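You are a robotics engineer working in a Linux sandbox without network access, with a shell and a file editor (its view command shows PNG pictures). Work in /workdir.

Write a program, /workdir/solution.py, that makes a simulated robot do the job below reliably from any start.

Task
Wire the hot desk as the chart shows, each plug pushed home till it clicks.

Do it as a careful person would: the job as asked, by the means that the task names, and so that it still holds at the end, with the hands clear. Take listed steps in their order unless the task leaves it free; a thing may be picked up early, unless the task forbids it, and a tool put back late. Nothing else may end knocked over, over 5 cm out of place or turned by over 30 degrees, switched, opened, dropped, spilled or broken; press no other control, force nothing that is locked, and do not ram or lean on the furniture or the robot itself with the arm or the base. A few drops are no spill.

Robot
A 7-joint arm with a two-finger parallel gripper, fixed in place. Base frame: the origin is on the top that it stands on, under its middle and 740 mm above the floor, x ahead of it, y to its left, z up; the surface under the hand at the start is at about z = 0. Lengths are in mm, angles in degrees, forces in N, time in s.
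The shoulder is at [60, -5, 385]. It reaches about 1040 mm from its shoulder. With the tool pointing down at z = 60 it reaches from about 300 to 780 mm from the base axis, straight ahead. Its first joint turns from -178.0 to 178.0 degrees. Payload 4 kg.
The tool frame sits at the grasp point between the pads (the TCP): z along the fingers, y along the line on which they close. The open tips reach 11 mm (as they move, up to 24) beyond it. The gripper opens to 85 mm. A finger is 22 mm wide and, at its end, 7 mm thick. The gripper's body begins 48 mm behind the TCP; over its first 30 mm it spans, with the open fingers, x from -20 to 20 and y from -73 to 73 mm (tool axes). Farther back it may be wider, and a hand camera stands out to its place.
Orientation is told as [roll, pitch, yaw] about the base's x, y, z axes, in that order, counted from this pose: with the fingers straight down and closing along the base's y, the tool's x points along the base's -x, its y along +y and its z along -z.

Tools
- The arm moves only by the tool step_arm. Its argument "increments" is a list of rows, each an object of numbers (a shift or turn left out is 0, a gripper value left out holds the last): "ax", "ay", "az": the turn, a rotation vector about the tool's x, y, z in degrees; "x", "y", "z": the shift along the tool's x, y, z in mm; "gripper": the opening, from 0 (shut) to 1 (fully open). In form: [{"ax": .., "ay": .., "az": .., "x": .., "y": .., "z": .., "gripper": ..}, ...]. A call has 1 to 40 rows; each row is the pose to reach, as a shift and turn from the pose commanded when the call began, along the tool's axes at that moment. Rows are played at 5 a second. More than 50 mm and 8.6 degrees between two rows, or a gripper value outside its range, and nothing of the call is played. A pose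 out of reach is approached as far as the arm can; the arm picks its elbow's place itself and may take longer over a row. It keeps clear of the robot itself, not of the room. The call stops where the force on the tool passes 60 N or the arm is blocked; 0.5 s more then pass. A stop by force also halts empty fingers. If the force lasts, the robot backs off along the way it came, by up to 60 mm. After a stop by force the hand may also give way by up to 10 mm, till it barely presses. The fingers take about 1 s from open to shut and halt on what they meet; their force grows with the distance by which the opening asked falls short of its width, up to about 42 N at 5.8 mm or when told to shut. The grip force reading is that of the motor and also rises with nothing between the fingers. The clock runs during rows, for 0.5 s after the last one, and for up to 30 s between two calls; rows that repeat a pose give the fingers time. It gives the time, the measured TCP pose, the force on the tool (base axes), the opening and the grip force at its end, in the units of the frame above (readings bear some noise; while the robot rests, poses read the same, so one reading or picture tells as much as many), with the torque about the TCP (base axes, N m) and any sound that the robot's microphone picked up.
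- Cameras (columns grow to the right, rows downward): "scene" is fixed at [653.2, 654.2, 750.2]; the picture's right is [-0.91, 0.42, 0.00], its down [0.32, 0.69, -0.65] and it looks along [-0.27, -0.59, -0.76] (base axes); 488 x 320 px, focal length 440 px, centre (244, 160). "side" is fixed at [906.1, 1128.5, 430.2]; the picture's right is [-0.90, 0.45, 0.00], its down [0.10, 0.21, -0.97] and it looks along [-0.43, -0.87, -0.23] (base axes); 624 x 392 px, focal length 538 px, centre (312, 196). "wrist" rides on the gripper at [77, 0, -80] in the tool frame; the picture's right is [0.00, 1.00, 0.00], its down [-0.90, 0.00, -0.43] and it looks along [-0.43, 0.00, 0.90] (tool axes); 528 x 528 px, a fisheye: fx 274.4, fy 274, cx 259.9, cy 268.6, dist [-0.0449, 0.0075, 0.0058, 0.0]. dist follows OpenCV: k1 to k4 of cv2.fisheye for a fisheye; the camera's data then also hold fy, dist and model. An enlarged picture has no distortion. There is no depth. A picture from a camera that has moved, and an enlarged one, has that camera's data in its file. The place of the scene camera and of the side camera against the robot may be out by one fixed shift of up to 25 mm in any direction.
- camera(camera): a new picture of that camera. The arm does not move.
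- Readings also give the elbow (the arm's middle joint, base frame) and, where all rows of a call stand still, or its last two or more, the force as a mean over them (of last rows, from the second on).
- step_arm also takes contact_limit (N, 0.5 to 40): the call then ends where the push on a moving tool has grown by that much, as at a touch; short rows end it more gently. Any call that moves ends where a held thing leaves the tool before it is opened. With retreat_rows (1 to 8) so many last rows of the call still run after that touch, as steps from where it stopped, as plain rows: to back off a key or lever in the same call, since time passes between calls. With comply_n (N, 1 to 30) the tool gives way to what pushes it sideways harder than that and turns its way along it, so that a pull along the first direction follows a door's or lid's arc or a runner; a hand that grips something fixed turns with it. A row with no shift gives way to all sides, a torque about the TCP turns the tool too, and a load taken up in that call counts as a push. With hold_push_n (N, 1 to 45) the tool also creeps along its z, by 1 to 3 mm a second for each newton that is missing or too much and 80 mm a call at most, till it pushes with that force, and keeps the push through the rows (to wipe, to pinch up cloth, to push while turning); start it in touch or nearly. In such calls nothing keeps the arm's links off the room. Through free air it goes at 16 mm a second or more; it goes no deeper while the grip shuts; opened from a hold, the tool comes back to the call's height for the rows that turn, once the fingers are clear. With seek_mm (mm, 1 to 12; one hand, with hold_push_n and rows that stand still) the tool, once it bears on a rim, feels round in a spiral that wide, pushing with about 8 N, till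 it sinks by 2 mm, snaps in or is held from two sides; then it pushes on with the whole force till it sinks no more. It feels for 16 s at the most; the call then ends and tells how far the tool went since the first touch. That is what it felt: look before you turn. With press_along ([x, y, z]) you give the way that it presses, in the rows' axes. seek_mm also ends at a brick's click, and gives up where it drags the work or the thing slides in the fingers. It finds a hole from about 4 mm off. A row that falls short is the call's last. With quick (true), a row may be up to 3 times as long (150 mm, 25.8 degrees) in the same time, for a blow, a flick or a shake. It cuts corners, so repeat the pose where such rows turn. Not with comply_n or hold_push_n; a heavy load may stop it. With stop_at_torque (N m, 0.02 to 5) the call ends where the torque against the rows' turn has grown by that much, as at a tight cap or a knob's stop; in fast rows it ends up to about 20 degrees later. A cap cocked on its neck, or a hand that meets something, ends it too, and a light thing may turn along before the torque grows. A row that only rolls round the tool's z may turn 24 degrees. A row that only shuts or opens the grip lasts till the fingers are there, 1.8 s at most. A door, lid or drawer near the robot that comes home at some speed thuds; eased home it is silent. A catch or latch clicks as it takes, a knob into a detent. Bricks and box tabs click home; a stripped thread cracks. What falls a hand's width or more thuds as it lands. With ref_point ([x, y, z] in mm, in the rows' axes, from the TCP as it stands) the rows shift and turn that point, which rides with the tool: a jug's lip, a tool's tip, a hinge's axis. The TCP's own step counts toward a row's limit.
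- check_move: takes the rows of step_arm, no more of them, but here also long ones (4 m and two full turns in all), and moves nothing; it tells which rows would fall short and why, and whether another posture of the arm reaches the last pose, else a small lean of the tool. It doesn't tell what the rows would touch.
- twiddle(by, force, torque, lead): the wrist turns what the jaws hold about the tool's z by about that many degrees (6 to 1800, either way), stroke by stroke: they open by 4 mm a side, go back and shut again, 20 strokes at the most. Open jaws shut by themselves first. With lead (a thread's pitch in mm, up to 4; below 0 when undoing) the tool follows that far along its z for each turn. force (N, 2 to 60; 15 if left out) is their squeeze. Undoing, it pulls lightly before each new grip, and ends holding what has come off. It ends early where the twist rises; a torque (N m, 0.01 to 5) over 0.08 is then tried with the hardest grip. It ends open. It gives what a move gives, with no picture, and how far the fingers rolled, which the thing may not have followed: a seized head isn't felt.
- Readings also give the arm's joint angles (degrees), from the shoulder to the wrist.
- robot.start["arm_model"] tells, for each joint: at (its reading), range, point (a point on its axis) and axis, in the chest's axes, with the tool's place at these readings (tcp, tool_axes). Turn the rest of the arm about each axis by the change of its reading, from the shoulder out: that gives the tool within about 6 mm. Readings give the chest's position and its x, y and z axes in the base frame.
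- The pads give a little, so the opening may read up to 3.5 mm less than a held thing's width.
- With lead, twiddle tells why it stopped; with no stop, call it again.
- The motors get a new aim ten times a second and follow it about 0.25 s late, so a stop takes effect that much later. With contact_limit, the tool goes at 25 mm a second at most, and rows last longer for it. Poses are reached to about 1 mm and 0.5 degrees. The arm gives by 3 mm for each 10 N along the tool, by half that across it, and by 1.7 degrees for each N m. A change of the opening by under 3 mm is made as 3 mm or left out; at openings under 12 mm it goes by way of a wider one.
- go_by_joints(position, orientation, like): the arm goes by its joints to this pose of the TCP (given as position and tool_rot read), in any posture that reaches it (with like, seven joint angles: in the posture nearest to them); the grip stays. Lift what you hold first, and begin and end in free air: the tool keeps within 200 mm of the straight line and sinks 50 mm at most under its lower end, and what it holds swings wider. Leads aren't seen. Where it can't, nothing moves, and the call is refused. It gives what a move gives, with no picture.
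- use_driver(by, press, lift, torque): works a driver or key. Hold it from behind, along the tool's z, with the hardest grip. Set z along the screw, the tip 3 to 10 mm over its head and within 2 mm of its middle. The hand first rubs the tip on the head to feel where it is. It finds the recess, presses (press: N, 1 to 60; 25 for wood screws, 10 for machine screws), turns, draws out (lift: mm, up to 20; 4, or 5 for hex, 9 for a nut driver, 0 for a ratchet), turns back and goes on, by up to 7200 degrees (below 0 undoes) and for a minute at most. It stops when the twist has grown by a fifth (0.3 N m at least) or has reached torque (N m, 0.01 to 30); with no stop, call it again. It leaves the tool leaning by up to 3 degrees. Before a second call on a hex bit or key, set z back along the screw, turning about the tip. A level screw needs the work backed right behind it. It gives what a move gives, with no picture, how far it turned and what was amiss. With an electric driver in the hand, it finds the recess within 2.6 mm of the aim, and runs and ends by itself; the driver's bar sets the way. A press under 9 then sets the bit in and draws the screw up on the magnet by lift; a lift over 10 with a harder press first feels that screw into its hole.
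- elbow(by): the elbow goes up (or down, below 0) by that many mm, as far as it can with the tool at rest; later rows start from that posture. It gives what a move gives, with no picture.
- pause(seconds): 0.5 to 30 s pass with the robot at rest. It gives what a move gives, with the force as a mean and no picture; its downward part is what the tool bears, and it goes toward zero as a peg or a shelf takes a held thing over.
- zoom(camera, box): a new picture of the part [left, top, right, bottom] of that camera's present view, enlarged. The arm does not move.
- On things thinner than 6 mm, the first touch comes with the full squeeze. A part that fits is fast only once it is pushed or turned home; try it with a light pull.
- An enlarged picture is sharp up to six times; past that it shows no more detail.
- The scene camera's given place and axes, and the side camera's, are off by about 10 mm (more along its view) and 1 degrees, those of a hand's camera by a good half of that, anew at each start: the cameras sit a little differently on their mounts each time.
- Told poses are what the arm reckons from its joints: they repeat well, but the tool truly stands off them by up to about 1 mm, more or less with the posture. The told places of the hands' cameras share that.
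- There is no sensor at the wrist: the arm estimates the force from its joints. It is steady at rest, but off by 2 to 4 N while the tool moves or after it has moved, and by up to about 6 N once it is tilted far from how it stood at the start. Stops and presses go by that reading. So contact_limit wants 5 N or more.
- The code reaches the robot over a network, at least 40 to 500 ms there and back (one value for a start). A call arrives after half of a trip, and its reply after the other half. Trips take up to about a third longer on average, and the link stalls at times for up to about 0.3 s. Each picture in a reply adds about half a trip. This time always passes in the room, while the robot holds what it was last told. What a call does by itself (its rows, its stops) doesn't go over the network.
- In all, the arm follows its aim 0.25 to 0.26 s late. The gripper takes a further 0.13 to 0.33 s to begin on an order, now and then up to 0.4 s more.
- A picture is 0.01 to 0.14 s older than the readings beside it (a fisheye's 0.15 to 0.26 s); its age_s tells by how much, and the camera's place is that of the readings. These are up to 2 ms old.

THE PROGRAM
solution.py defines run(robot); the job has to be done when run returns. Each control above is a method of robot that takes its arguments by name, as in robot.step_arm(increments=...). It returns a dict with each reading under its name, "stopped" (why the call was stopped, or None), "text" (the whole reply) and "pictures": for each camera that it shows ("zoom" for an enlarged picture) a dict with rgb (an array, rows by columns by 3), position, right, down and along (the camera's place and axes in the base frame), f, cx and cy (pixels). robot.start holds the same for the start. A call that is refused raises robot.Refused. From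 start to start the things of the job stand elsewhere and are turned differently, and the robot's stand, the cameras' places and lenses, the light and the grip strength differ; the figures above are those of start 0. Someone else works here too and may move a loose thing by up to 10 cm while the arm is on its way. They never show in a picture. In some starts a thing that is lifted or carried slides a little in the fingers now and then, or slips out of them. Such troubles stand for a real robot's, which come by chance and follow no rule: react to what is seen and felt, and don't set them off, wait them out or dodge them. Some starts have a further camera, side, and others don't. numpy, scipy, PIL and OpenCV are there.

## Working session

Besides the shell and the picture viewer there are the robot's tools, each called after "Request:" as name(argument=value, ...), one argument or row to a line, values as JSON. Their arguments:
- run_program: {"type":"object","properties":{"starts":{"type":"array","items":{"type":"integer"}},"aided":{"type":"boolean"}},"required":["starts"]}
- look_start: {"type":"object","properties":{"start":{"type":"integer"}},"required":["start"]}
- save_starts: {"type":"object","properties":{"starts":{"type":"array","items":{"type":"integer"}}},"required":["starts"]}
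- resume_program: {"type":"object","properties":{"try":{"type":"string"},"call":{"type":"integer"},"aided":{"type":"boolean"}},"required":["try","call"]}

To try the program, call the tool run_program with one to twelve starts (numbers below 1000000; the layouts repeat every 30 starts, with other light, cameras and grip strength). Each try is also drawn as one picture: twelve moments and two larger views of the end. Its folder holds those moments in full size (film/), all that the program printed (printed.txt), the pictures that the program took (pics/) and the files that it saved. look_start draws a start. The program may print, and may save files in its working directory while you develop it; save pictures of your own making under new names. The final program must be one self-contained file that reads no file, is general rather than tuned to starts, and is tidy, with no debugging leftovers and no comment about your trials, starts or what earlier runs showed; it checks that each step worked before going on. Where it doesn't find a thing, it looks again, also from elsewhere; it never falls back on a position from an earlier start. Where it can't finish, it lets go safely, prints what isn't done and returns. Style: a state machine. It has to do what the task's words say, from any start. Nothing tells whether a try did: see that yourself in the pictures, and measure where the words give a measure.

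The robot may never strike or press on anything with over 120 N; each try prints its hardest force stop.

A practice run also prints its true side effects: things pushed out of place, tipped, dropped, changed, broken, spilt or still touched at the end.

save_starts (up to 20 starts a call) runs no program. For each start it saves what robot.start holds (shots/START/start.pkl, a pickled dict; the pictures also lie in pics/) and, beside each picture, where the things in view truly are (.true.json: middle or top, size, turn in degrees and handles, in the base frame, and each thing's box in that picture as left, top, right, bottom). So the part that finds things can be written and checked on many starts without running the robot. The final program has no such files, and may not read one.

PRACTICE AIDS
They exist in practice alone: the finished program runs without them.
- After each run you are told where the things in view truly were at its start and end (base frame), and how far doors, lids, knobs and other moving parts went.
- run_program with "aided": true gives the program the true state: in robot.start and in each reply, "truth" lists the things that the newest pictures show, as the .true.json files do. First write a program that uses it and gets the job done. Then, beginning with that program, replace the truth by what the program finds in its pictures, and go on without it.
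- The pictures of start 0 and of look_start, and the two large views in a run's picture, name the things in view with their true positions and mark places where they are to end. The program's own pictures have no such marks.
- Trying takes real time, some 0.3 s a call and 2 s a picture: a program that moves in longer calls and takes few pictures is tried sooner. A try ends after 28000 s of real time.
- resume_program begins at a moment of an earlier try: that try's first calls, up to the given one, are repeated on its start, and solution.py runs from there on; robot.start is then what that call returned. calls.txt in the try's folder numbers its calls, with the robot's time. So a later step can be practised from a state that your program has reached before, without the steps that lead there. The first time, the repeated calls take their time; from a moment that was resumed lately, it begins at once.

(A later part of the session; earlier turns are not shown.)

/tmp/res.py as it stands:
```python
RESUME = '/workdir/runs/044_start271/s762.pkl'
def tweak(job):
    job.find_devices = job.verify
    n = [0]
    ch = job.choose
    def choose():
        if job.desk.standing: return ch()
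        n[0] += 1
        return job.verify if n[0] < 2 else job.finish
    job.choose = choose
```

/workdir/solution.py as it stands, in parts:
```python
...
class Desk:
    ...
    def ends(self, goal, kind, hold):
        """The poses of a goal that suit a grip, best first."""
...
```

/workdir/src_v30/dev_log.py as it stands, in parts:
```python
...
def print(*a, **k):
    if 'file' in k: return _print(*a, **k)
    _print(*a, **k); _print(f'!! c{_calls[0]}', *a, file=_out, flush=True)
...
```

View /workdir/v/charts0.png

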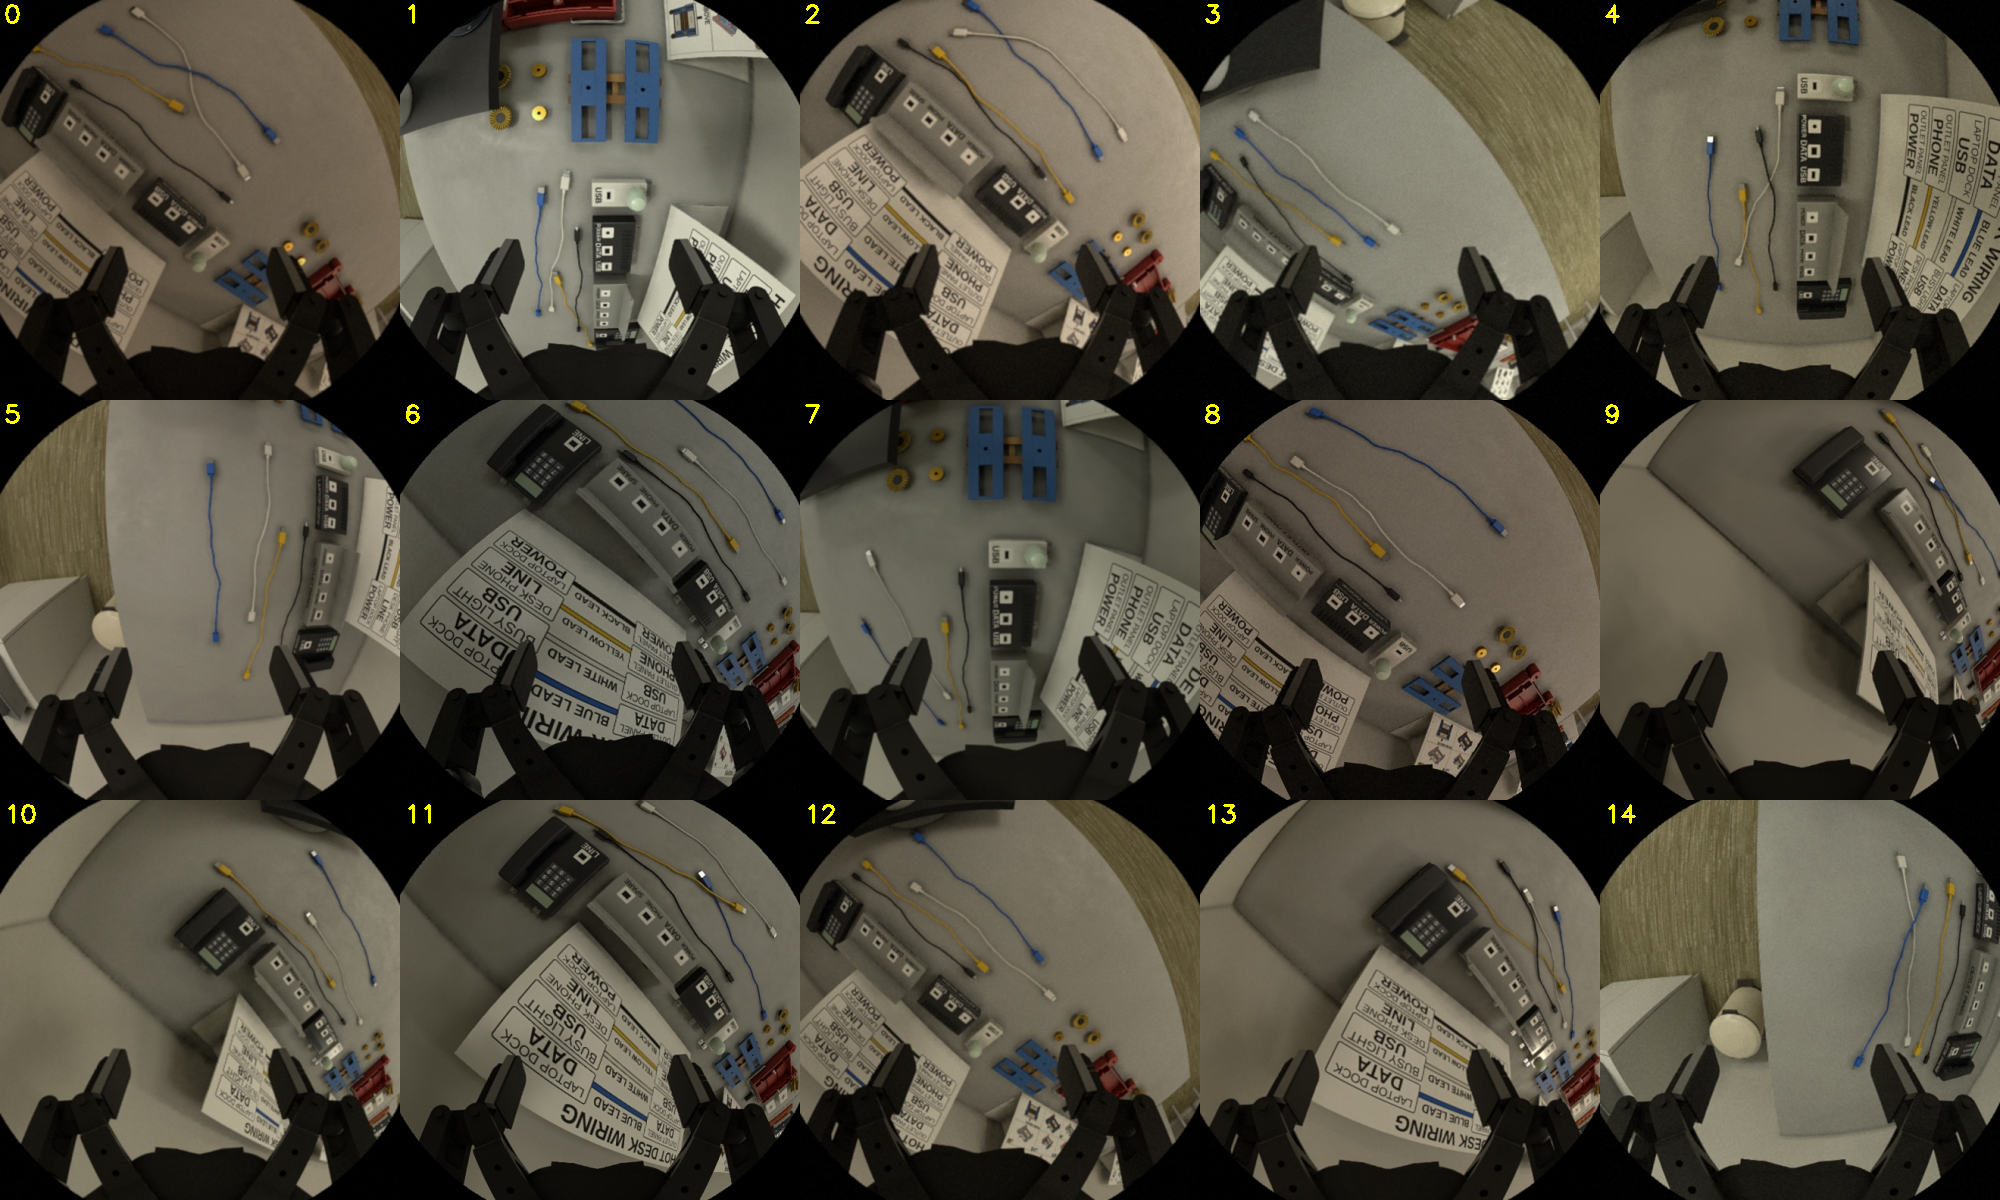

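View /workdir/v/charts1.png

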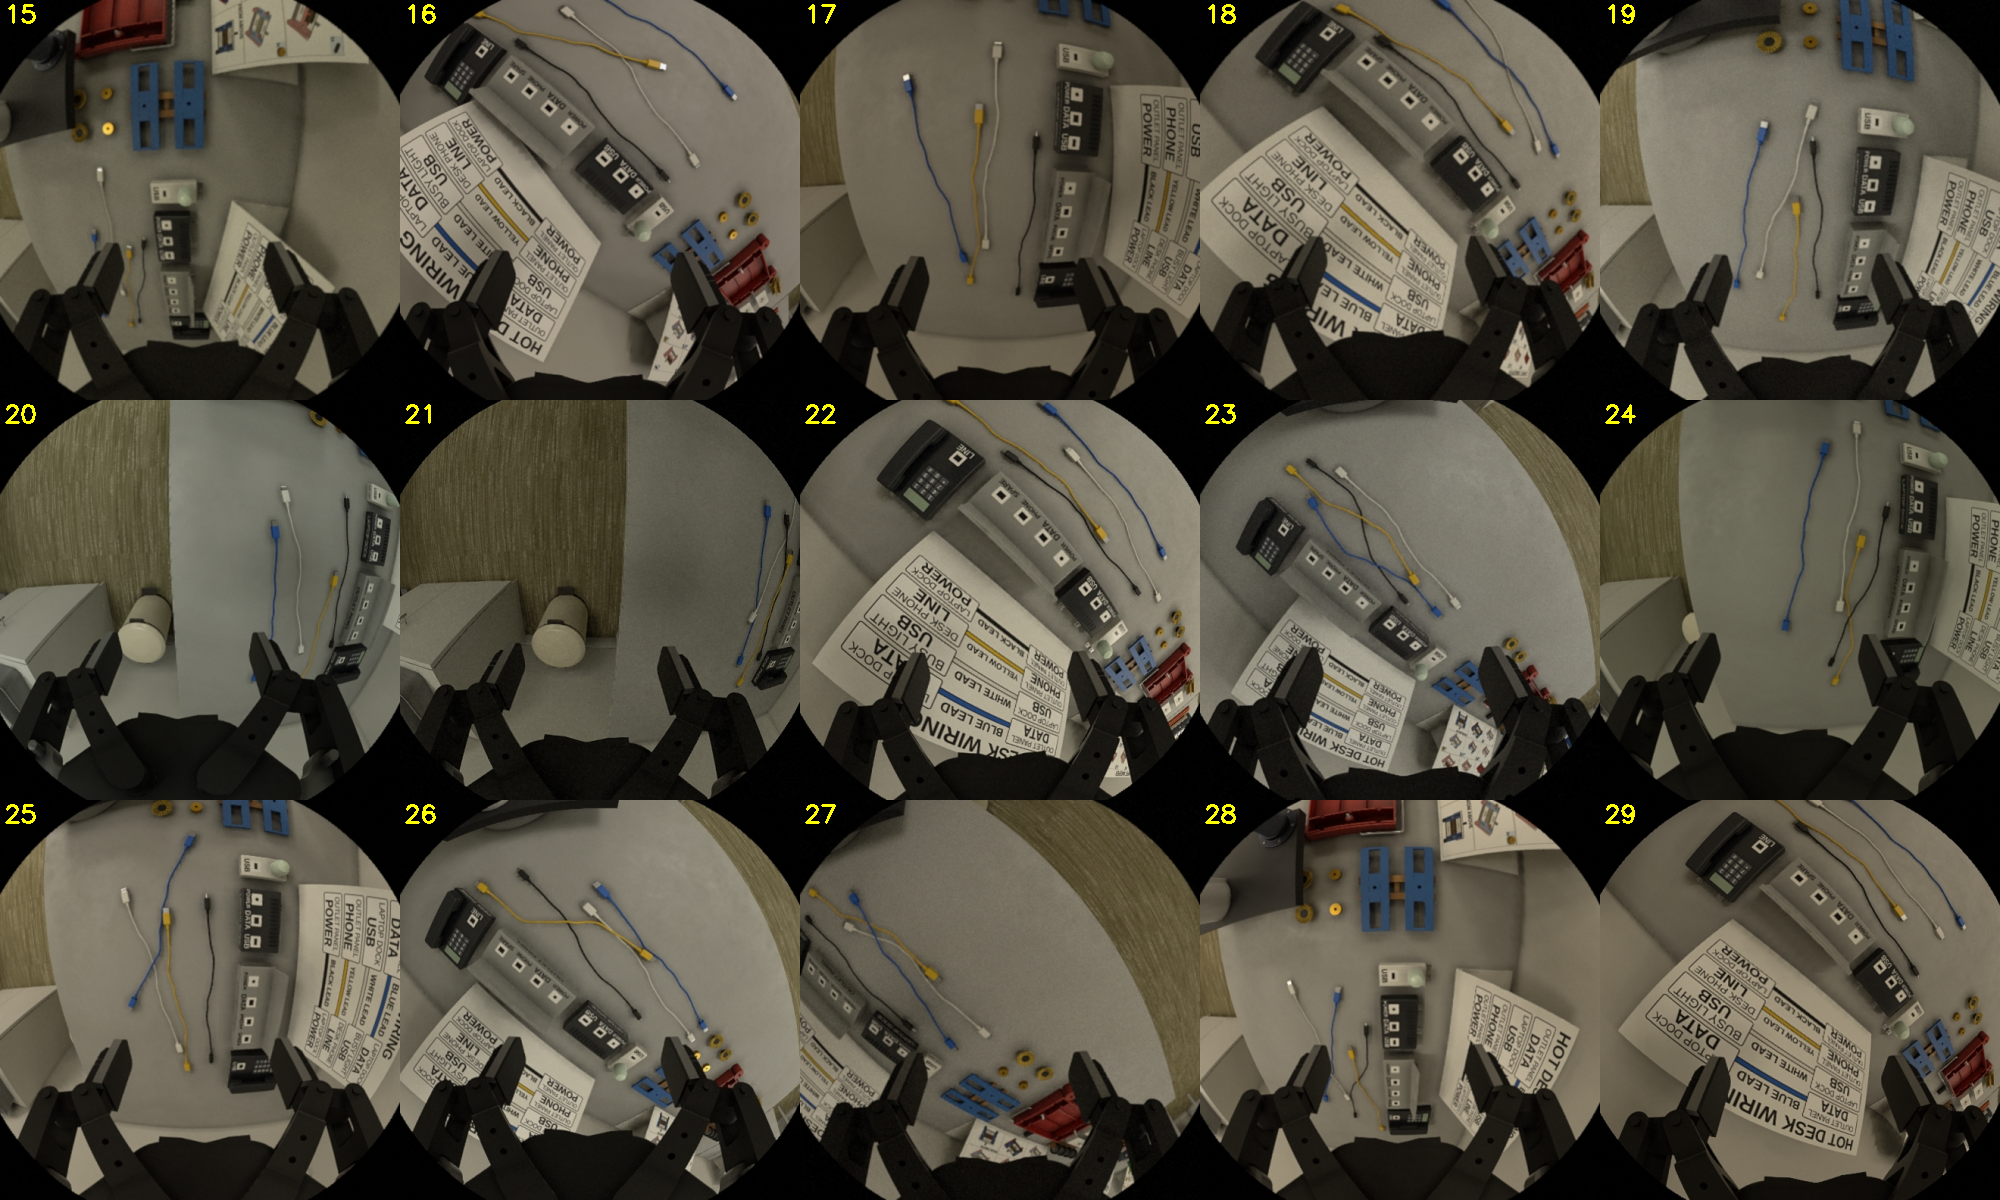

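```bash
cd /workdir && python3 - <<'E'
import cv2,numpy as np,glob,re
rows=[]
for s,n in ((432,10),(441,10),(442,10),(436,10)):
    fs=sorted(glob.glob(f'runs/052_start{s}/pics/*_zoom.png'),key=lambda f:int(re.findall(r'(\d+)_zoom',f)[0]))[-n:]
    ims=[]
    for f in fs:
        im=cv2.imread(f); h,w=im.shape[:2]; k=200/max(h,w)
        im=cv2.resize(im,None,fx=k,fy=k,interpolation=cv2.INTER_AREA)
        c=np.zeros((200,200,3),np.uint8); c[:im.shape[0],:im.shape[1]]=im[:200,:200]
        cv2.putText(c,f'{s} '+f.split('/')[-1][:-9],(2,14),0,.5,(0,255,255),1); ims.append(c)
    rows.append(np.hstack(ims))
cv2.imwrite('v/ends.png',np.vstack(rows))
E
grep -n "def verify\|def check\|def seated\|def is_home\|def audit\|def push_home\|def review\|has come loose" solution.py; sed -n '/def push_home/,/^    def [a-z_]*(.*/p' solution.py | head -80
```

```text
1992:    def check_hold(self):
2154:    def push_home(self):
2188:    def is_home(self, T, socket):
2216:    def verify(self):
2223:                print(f"The {plug.colour} plug has come loose from {socket}.")
    def push_home(self):
        """Push the plug in upright until it clicks; if it sticks, rock it to and fro."""
        arm, plug, socket = self.arm, self.plug, self.plan.goal.socket
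        pivot = pose(self.desk.sockets[socket], arm.pose[:3, :3])
        from_pivot = inverse(pivot) @ arm.pose
        lean = leaning(arm.pose @ self.hold)
        upright = pose(pivot[:3, 3], turn(-lean) @ pivot[:3, :3])
        if (np.linalg.norm(lean) > 5
                and self.room.hand_clearance(upright @ from_pivot, arm.opening) > -2):
            pivot = upright
        for force, angle in [(16, 0), (22, 0), (25, 0), (25, 3), (25, -3), (25, 6), (25, -6),
                             (31, 0), (31, 3), (31, -3)]:
            T = pivot @ pose(axes=turn([0, angle, 0])) @ from_pivot
            T[2, 3] = arm.pose[2, 3]
            if angle and self.room.hand_clearance(T, arm.opening) < -2:
                continue
            self.press(T, force)
            clicked_before = plug.socket == socket and force > 22
            if arm.heard("snap", self.taken) or clicked_before and self.depth() > plug.kind.nose[0]:
                if self.stays_home():
                    self.desk.fill(socket, plug.colour, self.end)
                    self.picks[plug.colour] = 0
                    return self.release
                self.taken = len(arm.sounds)
            if not self.holding() or self.depth() > plug.kind.nose[0] + 4:
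                break
        raise Setback(f"the {plug.colour} plug does not click into {socket}")

    # ---- checking the work

    def shows_empty(self, view, socket):
```

View /workdir/v/ends.png

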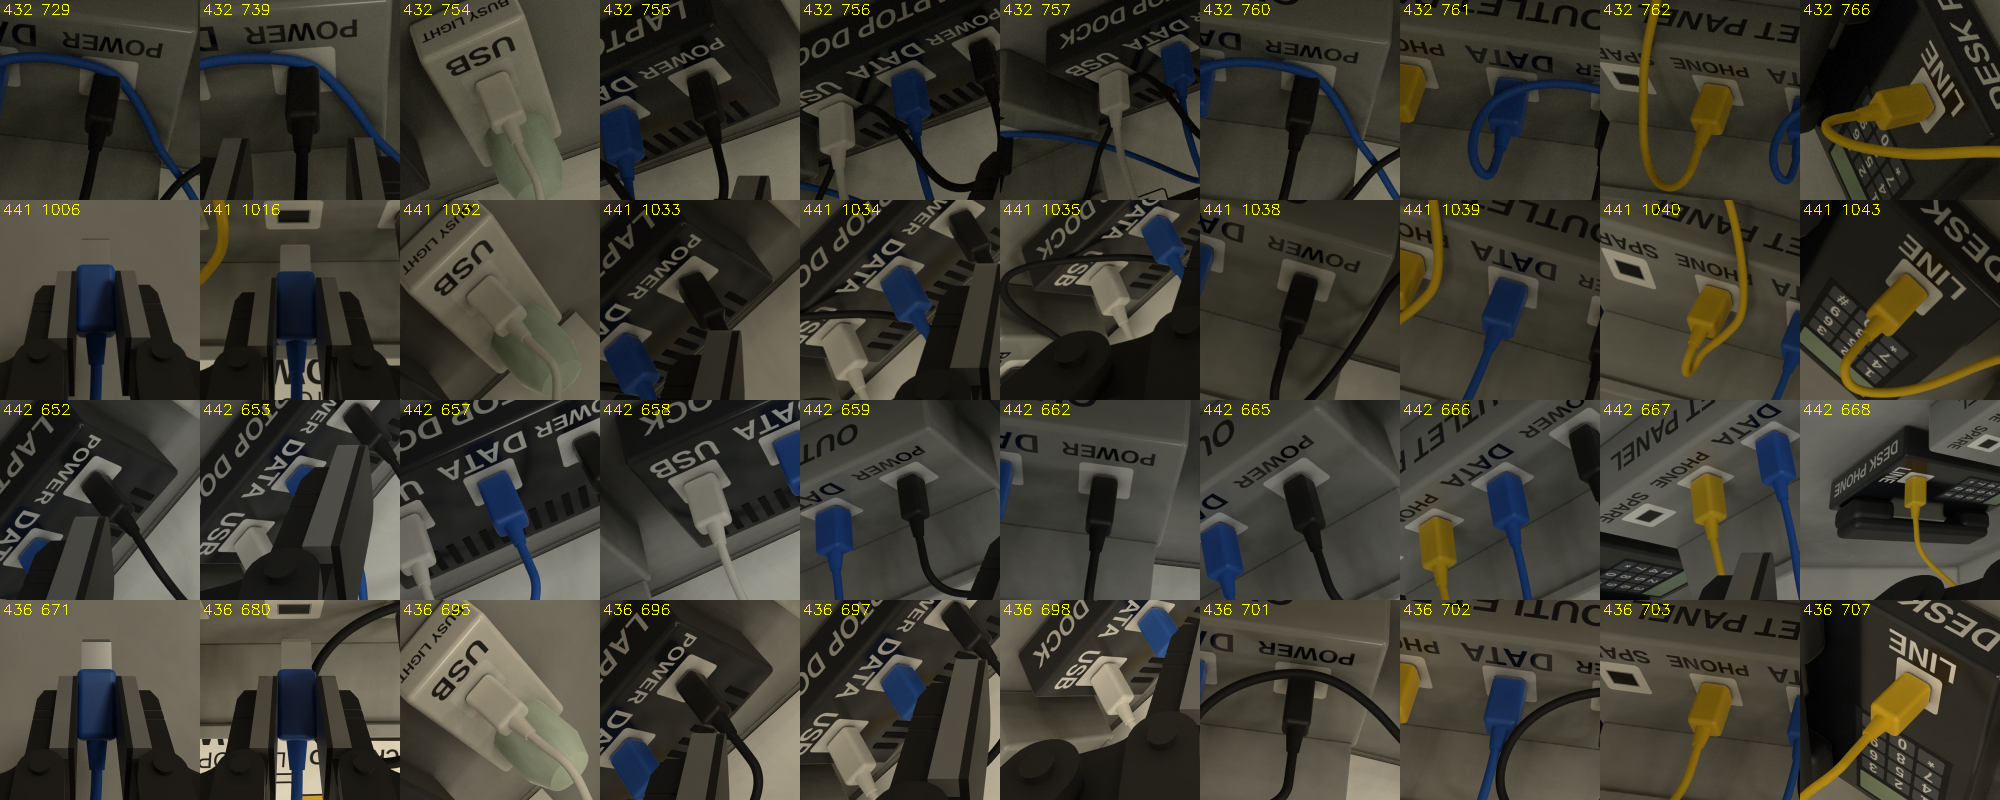

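```bash
cd /workdir && sed -n 2182,2255p solution.py; sed -n '/def stays_home/,/^    def push_home/p' solution.py | head -40
```

```text
    # ---- checking the work

    def shows_empty(self, view, socket):
        near = pose(self.desk.sockets[socket], self.row[:3, :3])
        return find_socket(view, socket, near, 4) is not None

    def is_home(self, T, socket):
        most_rise, most_lean = (2.4, 20) if socket in self.pressed else (1.6, 9)
        return self.desk.rise(T, socket) < most_rise and np.linalg.norm(leaning(T)) < most_lean

    def look_at(self, plug):
        """Where a plug that has clicked in stands now, or None if it has left its socket."""
        arm, desk = self.arm, self.desk
        mouth, fits = desk.sockets[plug.socket], []
        for slant in (None, 0, -0.5, 0.5):
            if slant is not None and not arm.try_aim(
                    mouth, [desk.front + k * UP + slant * self.row[:3, 0] for k in (0.8, 1.3, 2)],
                    270, 10):
                continue
            camera = arm.pose @ arm.mount
            ray = unit(mouth - camera[:3, 3])
            if ray @ camera[:3, 2] < 0.85 or ray[2] < -0.92 or ray @ desk.front > -0.3:
                continue
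            view = arm.zoom(plug.pose[:3, 3], 38)
            if self.shows_empty(view, plug.socket):
                return None
            fits.append(fit_standing([view], plug.colour, plug.pose, mouth,
                                     (6, 3, 0), (0, 9, -9), 0.2))
            votes = [self.is_home(T, plug.socket) for T, share in fits if share > 0.7]
            if 2 * sum(votes) > len(votes):
                return fits[-1][0]
        T, share = best_fit(fits, 0) if fits else (plug.pose, 1)
        return T if share > 0.55 else plug.pose if share > 0.45 else None

    def verify(self):
        """See that the plugs are still home, and take up again any that is not."""
        desk = self.desk
        self.heeded = len(self.arm.sounds)
        for socket, plug in sorted(desk.home.items(), key=lambda item: PORTS[item[0]].along):
            T = self.look_at(plug)
            if T is None or not self.is_home(T, socket):
                print(f"The {plug.colour} plug has come loose from {socket}.")
                desk.empty(socket)
                if T is not None:
                    desk.standing[socket] = Plug(plug.colour, T, socket)
        if len(desk.home) < 2 * len(CHART) or self.arm.heard("pop", self.heeded):
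            return self.survey
        return self.finish

    def finish(self):
        """Leave the hand open and high over the front of the desk."""
        if self.desk:
            self.arm.hover(place_in(self.row, (280, -200, 350)))
        return None

    def recover(self):
        """After a setback: put down what is held, get the hand clear and look again."""
        arm = self.arm
        if self.holding():
            if self.plan.goal is None or self.plan.goal.socket:
                return self.put_back
            if self.desk.in_row(arm.pose)[1, 3] < -50:
                arm.move(shifted(arm.pose, (20 - tip_height(arm.pose)) * UP), contact_limit=8)
        self.hold = None
        arm.fingers(max(arm.opening, 30))
        if self.desk and arm.is_low():
            self.withdraw()
        if self.setbacks >= MOST_SETBACKS:
            return self.finish
        return self.survey if self.desk else self.find_devices


def run(robot):
    Job(robot).run()
    def stays_home(self):
        """Follow a click through, then ease off step by step; tells whether the plug stays down."""
        depth, heard = self.depth(), len(self.arm.sounds)
        if depth < self.plug.kind.nose[0] - 0.5:
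            self.press(self.arm.pose, 26)
        for force in (20, 12, 6):
            self.press(self.arm.pose, force)
        return self.depth() > depth - 4 and not self.arm.heard("pop", heard)

    def push_home(self):
```

Request:
run_program(
  starts=[444,445,446,447,448,449],
)

```text
start 444: the program ran to its end; ended at 1013 s after 522 calls; force stops 0; side effects: none; picture: runs/053_start444/film.png
truly, at the start (base frame, mm): blue lead middle [501.0, 147.0, 3.0]; blue plug middle [303.0, 187.0, 7.0], turned 79.0 degrees; blue plug middle [700.0, 107.0, 7.0], turned -101.0 degrees; white lead middle [447.0, 245.0, 2.0]; white plug middle [246.0, 255.0, 5.0], turned 87.0 degrees; white plug middle [647.0, 231.0, 5.0], turned -94.0 degrees; yellow lead middle [696.0, 260.0, 3.0]; yellow plug middle [497.0, 265.0, 7.0], turned 80.0 degrees; yellow plug middle [894.0, 247.0, 7.0], turned -101.0 degrees; black lead middle [624.0, 279.0, 4.0]; black plug middle [429.0, 319.0, 6.0], turned 80.0 degrees; black plug middle [817.0, 227.0, 6.0], turned -105.0 degrees; wiring chart middle [560.0, 587.0, 140.0], turned 7.0 degrees
truly, at the end (base frame, mm): blue lead middle [513.0, 404.0, 143.0]; blue plug middle [405.0, 385.0, 44.0], turned -180.0 degrees; blue plug middle [585.0, 385.0, 52.0], turned -180.0 degrees; white lead middle [368.0, 429.0, 127.0]; white plug middle [285.0, 385.0, 38.0], turned 180.0 degrees; white plug middle [450.0, 385.0, 46.0], turned 180.0 degrees; yellow lead middle [721.0, 421.0, 140.0]; yellow plug middle [635.0, 385.0, 52.0], turned -180.0 degrees; yellow plug middle [787.0, 385.0, 42.0], turned 180.0 degrees; black lead middle [485.0, 377.0, 69.0]; black plug middle [535.0, 385.0, 53.0], turned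 180.0 degrees; black plug middle [360.0, 385.0, 45.0], turned -179.0 degrees
All plugs are home.

start 445: the program ran to its end; ended at 1145 s after 537 calls; force stops 0; side effects: none; picture: runs/053_start445/film.png
truly, at the start (base frame, mm): blue lead middle [417.0, 185.0, 4.0]; blue plug middle [226.0, 250.0, 7.0], turned 68.0 degrees; blue plug middle [600.0, 106.0, 7.0], turned -121.0 degrees; white lead middle [541.0, 167.0, 2.0]; white plug middle [349.0, 112.0, 5.0], turned 103.0 degrees; white plug middle [736.0, 215.0, 5.0], turned -78.0 degrees; yellow lead middle [605.0, 218.0, 3.0]; yellow plug middle [403.0, 202.0, 7.0], turned 93.0 degrees; yellow plug middle [807.0, 235.0, 7.0], turned -85.0 degrees; black lead middle [574.0, 294.0, 3.0]; black plug middle [374.0, 286.0, 6.0], turned 92.0 degrees; black plug middle [775.0, 302.0, 6.0], turned -88.0 degrees; wiring chart middle [513.0, 583.0, 140.0], turned 3.0 degrees; thumb nut middle [135.0, 265.0, 7.0], turned 180.0 degrees; axle plate middle [95.0, 350.0, 14.0], turned 90.0 degrees; axle plate middle [95.0, 440.0, 14.0], turned 90.0 degrees
truly, at the end (base frame, mm): blue lead middle [491.0, 423.0, 138.0]; blue plug middle [405.0, 385.0, 44.0], turned -180.0 degrees; blue plug middle [585.0, 385.0, 52.0], turned 180.0 degrees; white lead middle [369.0, 420.0, 135.0]; white plug middle [285.0, 385.0, 38.0], turned 180.0 degrees; white plug middle [451.0, 386.0, 46.0], turned 180.0 degrees; yellow lead middle [680.0, 414.0, 78.0]; yellow plug middle [635.0, 385.0, 52.0], turned -180.0 degrees; yellow plug middle [787.0, 385.0, 42.0], turned 180.0 degrees; black lead middle [448.0, 444.0, 101.0]; black plug middle [360.0, 385.0, 45.0], turned 90.0 degrees; black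 plug middle [535.0, 385.0, 53.0], turned -179.0 degrees
All plugs are home.

start 446: the program ran to its end; ended at 1650 s after 803 calls; force stops 0; side effects: none; picture: runs/053_start446/film.png
truly, at the start (base frame, mm): blue lead middle [437.0, 323.0, 3.0]; blue plug middle [591.0, 454.0, 7.0], turned -49.0 degrees; blue plug middle [284.0, 190.0, 7.0], turned 131.0 degrees; white lead middle [474.0, 295.0, 2.0]; white plug middle [626.0, 426.0, 5.0], turned -49.0 degrees; white plug middle [322.0, 165.0, 5.0], turned 133.0 degrees; yellow lead middle [339.0, 98.0, 5.0]; yellow plug middle [414.0, 280.0, 7.0], turned -33.0 degrees; yellow plug middle [243.0, -70.0, 7.0], turned 137.0 degrees; black lead middle [397.0, 148.0, 3.0]; black plug middle [556.0, 270.0, 6.0], turned -53.0 degrees; black plug middle [234.0, 30.0, 6.0], turned 128.0 degrees; wiring chart middle [674.0, -31.0, 140.0], turned -137.0 degrees; thumb nut middle [693.0, 459.0, 7.0], turned 45.0 degrees; corner brush middle [641.0, 511.0, 11.0], turned 45.0 degrees
truly, at the end (base frame, mm): blue lead middle [557.0, 96.0, 137.0]; blue plug middle [587.0, 184.0, 44.0], turned 45.0 degrees; blue plug middle [460.0, 57.0, 52.0], turned 44.0 degrees; white lead middle [643.0, 180.0, 127.0]; white plug middle [672.0, 269.0, 38.0], turned 45.0 degrees; white plug middle [555.0, 152.0, 46.0], turned 45.0 degrees; yellow lead middle [413.0, -12.0, 65.0]; yellow plug middle [317.0, -86.0, 42.0], turned -135.0 degrees; yellow plug middle [424.0, 21.0, 52.0], turned -135.0 degrees; black lead middle [519.0, 111.0, 63.0]; black plug middle [618.0, 214.0, 46.0], turned -48.0 degrees; black plug middle [495.0, 91.0, 54.0], turned 45.0 degrees
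carry: the arm was held up on its way (the held thing left the tool; the commanded pose is now the measured one)
insert: the yellow plug has shifted far in the fingers
All plugs are home.

start 447: the program ran to its end; ended at 4578 s after 2268 calls; force stops 0; side effects: none; picture: runs/053_start447/film.png
truly, at the start (base frame, mm): blue lead middle [427.0, 168.0, 4.0]; blue plug middle [605.0, 265.0, 7.0], turned -59.0 degrees; blue plug middle [251.0, 67.0, 7.0], turned 123.0 degrees; white lead middle [429.0, 206.0, 2.0]; white plug middle [572.0, 344.0, 5.0], turned -47.0 degrees; white plug middle [312.0, 47.0, 5.0], turned 150.0 degrees; yellow lead middle [312.0, 86.0, 3.0]; yellow plug middle [436.0, 244.0, 7.0], turned -43.0 degrees; yellow plug middle [196.0, -80.0, 7.0], turned 143.0 degrees; black lead middle [409.0, 30.0, 3.0]; black plug middle [557.0, 167.0, 6.0], turned -47.0 degrees; black plug middle [262.0, -106.0, 6.0], turned 133.0 degrees; wiring chart middle [636.0, -119.0, 140.0], turned -142.0 degrees; corner brush middle [641.0, 440.0, 11.0], turned 45.0 degrees; thumb nut middle [693.0, 389.0, 7.0], turned 45.0 degrees
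truly, at the end (base frame, mm): blue lead middle [861.0, 249.0, 10.0]; blue plug middle [986.0, 393.0, 13.0], turned 3.0 degrees; blue plug middle [737.0, 191.0, 15.0], turned 13.0 degrees; white lead middle [555.0, 113.0, 71.0]; white plug middle [553.0, 81.0, 47.0], turned -135.0 degrees; white plug middle [670.0, 196.0, 39.0], turned -135.0 degrees; yellow lead middle [366.0, -92.0, 73.0]; yellow plug middle [317.0, -157.0, 42.0], turned -135.0 degrees; yellow plug middle [424.0, -50.0, 52.0], turned 45.0 degrees; black lead middle [596.0, 38.0, 90.0]; black plug middle [619.0, 145.0, 45.0], turned -45.0 degrees; black plug middle [494.0, 21.0, 54.0], turned 45.0 degrees
take: the fingers did not close on the white plug alone
take: the fingers did not close on the white plug alone
push_home: the blue plug does not click into dock DATA
drag: the hand does not reach its pose
take: the fingers did not close on the white plug alone
The blue plug has come loose from panel DATA.
The yellow plug has come loose from phone LINE.
take: the blue plug has shifted far in the fingers
The yellow plug has come loose from phone LINE.
take: the fingers met something beside the blue plug
take: the fingers met something beside the blue plug
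take: the fingers met something beside the blue plug
take: the fingers met something beside the blue plug
The blue plug has come loose from panel DATA.
The yellow plug has come loose from panel PHONE.
choose: no plug can be taken to its socket
choose: no plug can be taken to its socket
choose: no plug can be taken to its socket
choose: no plug can be taken to its socket
choose: no plug can be taken to its socket
choose: no plug can be taken to its socket
choose: no plug can be taken to its socket
choose: no plug can be taken to its socket
choose: no plug can be taken to its socket
choose: no plug can be taken to its socket
choose: no plug can be taken to its socket
choose: no plug can be taken to its socket
choose: no plug can be taken to its socket
choose: no plug can be taken to its socket
choose: no plug can be taken to its socket
choose: no plug can be taken to its socket
choose: no plug can be taken to its socket
choose: no plug can be taken to its socket
choose: no plug can be taken to its socket
choose: no plug can be taken to its socket
Not done: blue lead at panel DATA, blue lead at dock DATA

start 448: the program ran to its end; ended at 1230 s after 606 calls; force stops 0; side effects: none; picture: runs/053_start448/film.png
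truly, at the start (base frame, mm): blue lead middle [533.0, 198.0, 3.0]; blue plug middle [337.0, 250.0, 7.0], turned 75.0 degrees; blue plug middle [725.0, 136.0, 7.0], turned -104.0 degrees; white lead middle [510.0, 175.0, 4.0]; white plug middle [316.0, 129.0, 5.0], turned 103.0 degrees; white plug middle [705.0, 220.0, 5.0], turned -77.0 degrees; yellow lead middle [706.0, 294.0, 4.0]; yellow plug middle [507.0, 265.0, 7.0], turned 94.0 degrees; yellow plug middle [906.0, 325.0, 7.0], turned -83.0 degrees; black lead middle [624.0, 269.0, 3.0]; black plug middle [432.0, 314.0, 6.0], turned 86.0 degrees; black plug middle [817.0, 231.0, 6.0], turned -94.0 degrees; axle plate middle [95.0, 440.0, 14.0], turned 90.0 degrees; plate rest middle [95.0, 395.0, 5.0], turned 0.0 degrees; axle plate middle [95.0, 350.0, 14.0], turned 90.0 degrees; wiring chart middle [484.0, 603.0, 140.0], turned 0.0 degrees
truly, at the end (base frame, mm): blue lead middle [514.0, 403.0, 143.0]; blue plug middle [405.0, 385.0, 44.0], turned 180.0 degrees; blue plug middle [585.0, 385.0, 52.0], turned -180.0 degrees; white lead middle [368.0, 427.0, 128.0]; white plug middle [285.0, 385.0, 38.0], turned 180.0 degrees; white plug middle [450.0, 385.0, 46.0], turned -180.0 degrees; yellow lead middle [695.0, 415.0, 91.0]; yellow plug middle [635.0, 385.0, 52.0], turned 180.0 degrees; yellow plug middle [787.0, 385.0, 42.0], turned 180.0 degrees; black lead middle [448.0, 424.0, 138.0]; black plug middle [360.0, 385.0, 45.0], turned 180.0 degrees; black plug middle [535.0, 385.0, 53.0], turned 180.0 degrees
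All plugs are home.

start 449: the program ran to its end; ended at 1180 s after 607 calls; force stops 0; side effects: none; picture: runs/053_start449/film.png
truly, at the start (base frame, mm): blue lead middle [293.0, 235.0, 3.0]; blue plug middle [422.0, 391.0, 7.0], turned -40.0 degrees; blue plug middle [163.0, 80.0, 7.0], turned 140.0 degrees; white lead middle [327.0, 168.0, 2.0]; white plug middle [461.0, 317.0, 5.0], turned -42.0 degrees; white plug middle [193.0, 20.0, 5.0], turned 138.0 degrees; yellow lead middle [292.0, 52.0, 3.0]; yellow plug middle [434.0, 197.0, 7.0], turned -44.0 degrees; yellow plug middle [151.0, -93.0, 7.0], turned 136.0 degrees; black lead middle [414.0, 124.0, 3.0]; black plug middle [564.0, 258.0, 6.0], turned -48.0 degrees; black plug middle [264.0, -9.0, 6.0], turned 132.0 degrees; wiring chart middle [657.0, -39.0, 140.0], turned -131.0 degrees
truly, at the end (base frame, mm): blue lead middle [521.0, 94.0, 142.0]; blue plug middle [587.0, 184.0, 44.0], turned 45.0 degrees; blue plug middle [460.0, 57.0, 51.0], turned 45.0 degrees; white lead middle [643.0, 184.0, 131.0]; white plug middle [672.0, 269.0, 38.0], turned 45.0 degrees; white plug middle [555.0, 152.0, 46.0], turned 45.0 degrees; yellow lead middle [386.0, -67.0, 138.0]; yellow plug middle [424.0, 21.0, 51.0], turned 45.0 degrees; yellow plug middle [317.0, -86.0, 42.0], turned 45.0 degrees; black lead middle [583.0, 129.0, 140.0]; black plug middle [619.0, 216.0, 45.0], turned 45.0 degrees; black plug middle [495.0, 92.0, 53.0], turned 45.0 degrees
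All plugs are home.
```

View /workdir/runs/053_start447/film.png

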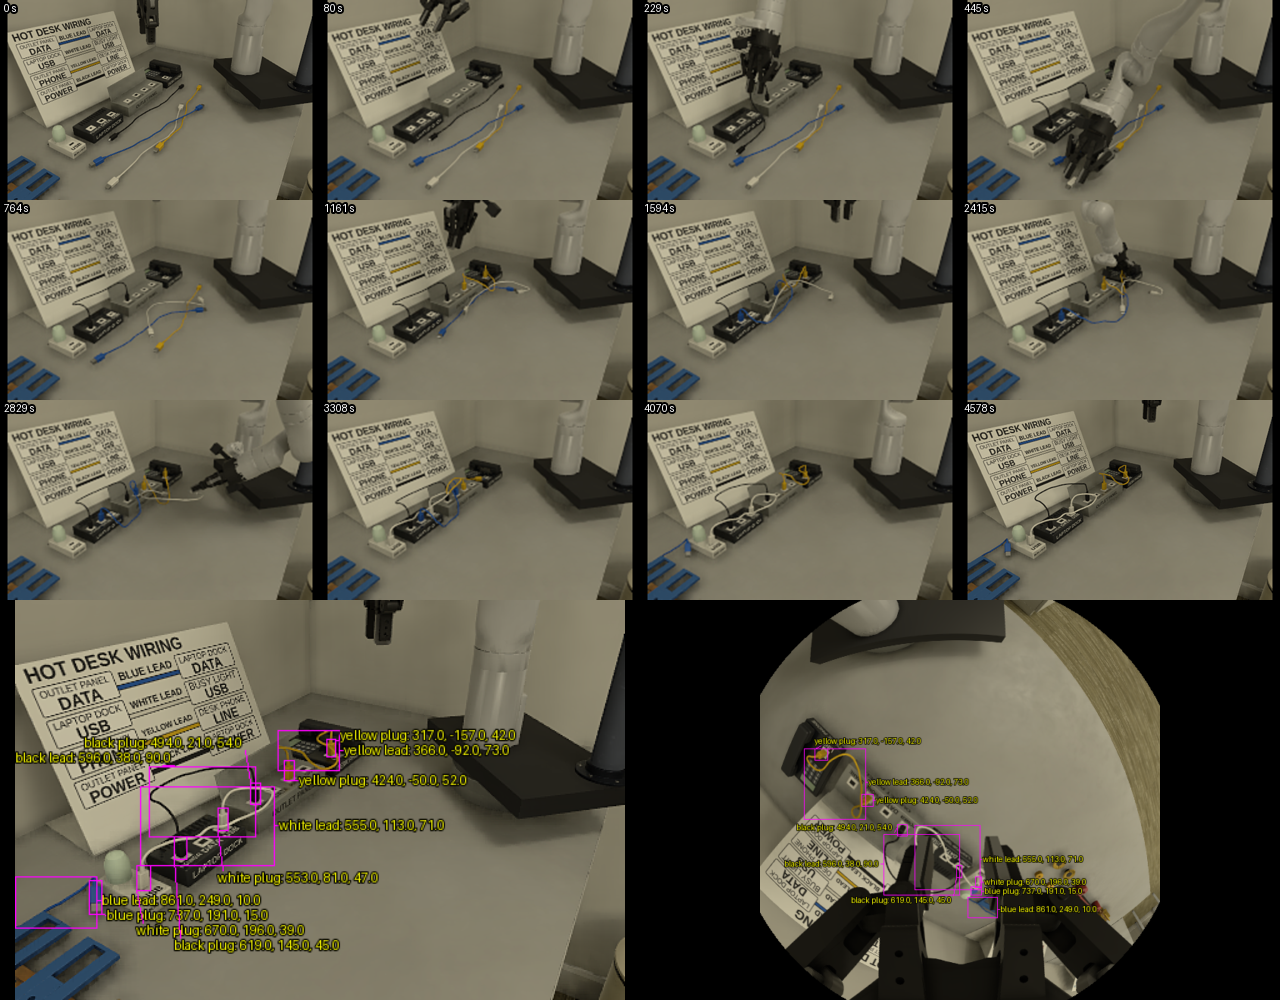

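```bash
cd /workdir && python3 - <<'E'
import cv2,numpy as np,glob,re
s=446
fs=sorted(glob.glob(f'runs/053_start{s}/pics/*_zoom.png'),key=lambda f:int(re.findall(r'(\d+)_zoom',f)[0]))[-12:]
ims=[]
for f in fs:
    im=cv2.imread(f); h,w=im.shape[:2]; k=300/max(h,w)
    im=cv2.resize(im,None,fx=k,fy=k,interpolation=cv2.INTER_AREA)
    im=np.clip(255*(im/255.)**0.6,0,255).astype(np.uint8)
    c=np.zeros((300,300,3),np.uint8); c[:im.shape[0],:im.shape[1]]=im[:300,:300]
    cv2.putText(c,f'{s} '+f.split('/')[-1][:-9],(2,14),0,.5,(0,255,255),1); ims.append(c)
cv2.imwrite('v/ends.png',np.vstack([np.hstack(ims[i:i+4]) for i in range(0,12,4)]))
E
cat build.sh; ls src; wc -l src/*; cat res.sh
```

```text
#!/bin/bash
cd /workdir
if [ "$1" = final ]; then cat src/[a-z]_*.py | grep -v '# DEV$' > solution.py; else cat src/[a-z]_*.py src/dev_log.py $1 > solution.py; fi
python3 -m py_compile solution.py && wc -l solution.py
a_geom.py
b_arm.py
c_sockets.py
d_plugs.py
dev_collect.py
dev_log.py
dev_x.py
e_plan.py
f_desk.py
g_job.py
   192 src/a_geom.py
   478 src/b_arm.py
   132 src/c_sockets.py
   329 src/d_plugs.py
    48 src/dev_collect.py
    62 src/dev_log.py
    23 src/dev_x.py
   147 src/e_plan.py
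   398 src/f_desk.py
   619 src/g_job.py
  2428 total
#!/bin/bash
# res.sh RUN CALL
cd /workdir; echo "RESUME = '/workdir/runs/$1/s$2.pkl'" > /tmp/res.py; ./build.sh /tmp/res.py
```

View /workdir/v/ends.png

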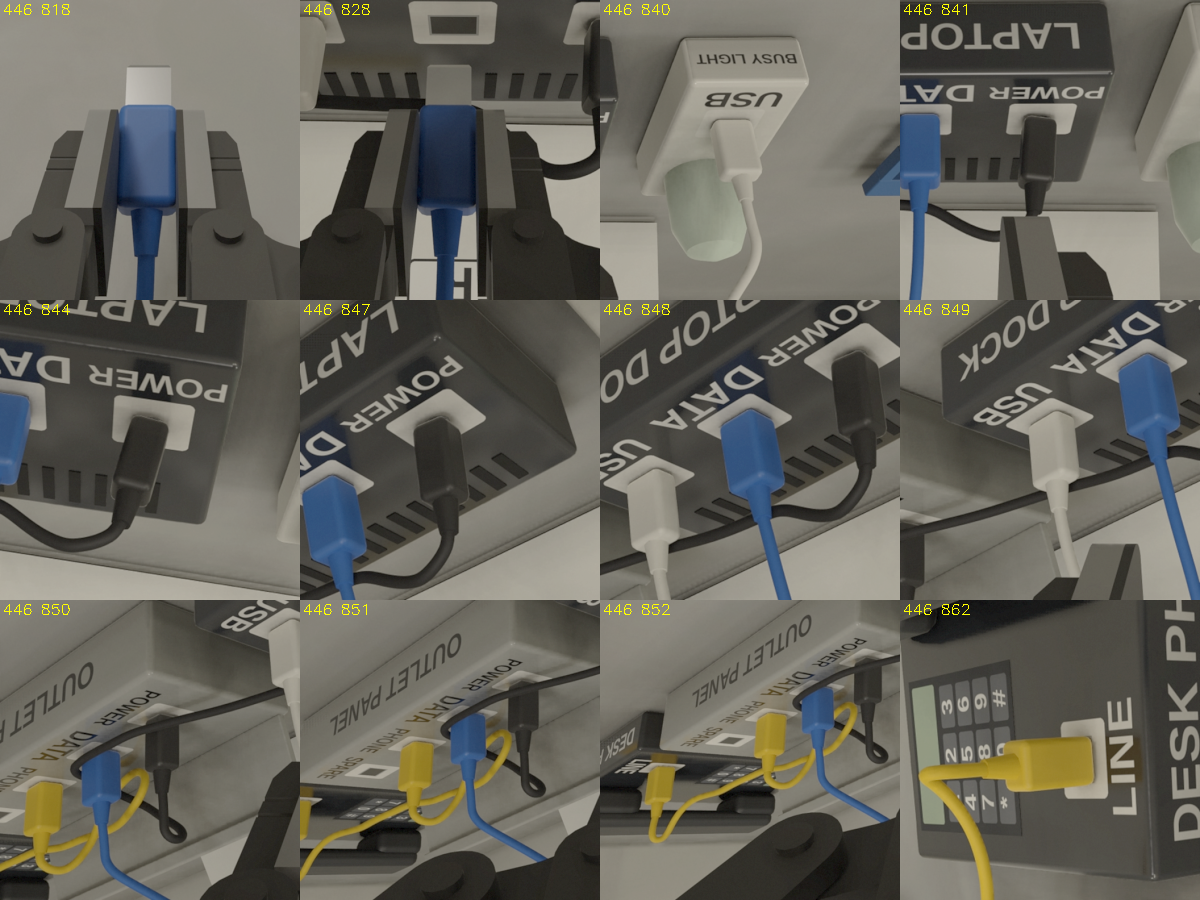

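```bash
cd /workdir && python3 - <<'E'
import cv2,numpy as np,glob,re,json
s=447
calls=[l.split() for l in open(f'runs/053_start{s}/calls.txt')]
print(calls[:3])
picts=[(int(c[0]),float(c[1]),c[3]) for c in calls if c[0].isdigit() and c[3] in('camera','zoom')]
fs=sorted(glob.glob(f'runs/053_start{s}/pics/*.png'),key=lambda f:int(f.split('/')[-1].split('_')[0]))
print(len(picts),len(fs),[f.split('/')[-1] for f in fs[:12]],picts[:12])
w=[f for f in fs if 'zoom' not in f]
print([f.split('/')[-1][:-4] for f in w])
E
```

```text
[['1', '1.5', 's', 'step_arm'], ['2', '4.1', 's', 'step_arm'], ['3', '8.4', 's', 'go_by_joints']]
475 478 ['000_scene.png', '000_wrist.png', '000_side.png', '007_zoom.png', '009_zoom.png', '012_zoom.png', '014_zoom.png', '020_zoom.png', '021_zoom.png', '025_zoom.png', '026_zoom.png', '033_zoom.png'] [(6, 13.4, 'zoom'), (7, 13.8, 'zoom'), (10, 18.6, 'zoom'), (11, 18.9, 'zoom'), (15, 30.3, 'zoom'), (16, 30.6, 'zoom'), (19, 37.7, 'zoom'), (20, 38.1, 'zoom'), (25, 51.1, 'zoom'), (26, 51.5, 'zoom'), (31, 59.1, 'zoom'), (32, 59.5, 'zoom')]
['000_scene', '000_wrist', '000_side']
```

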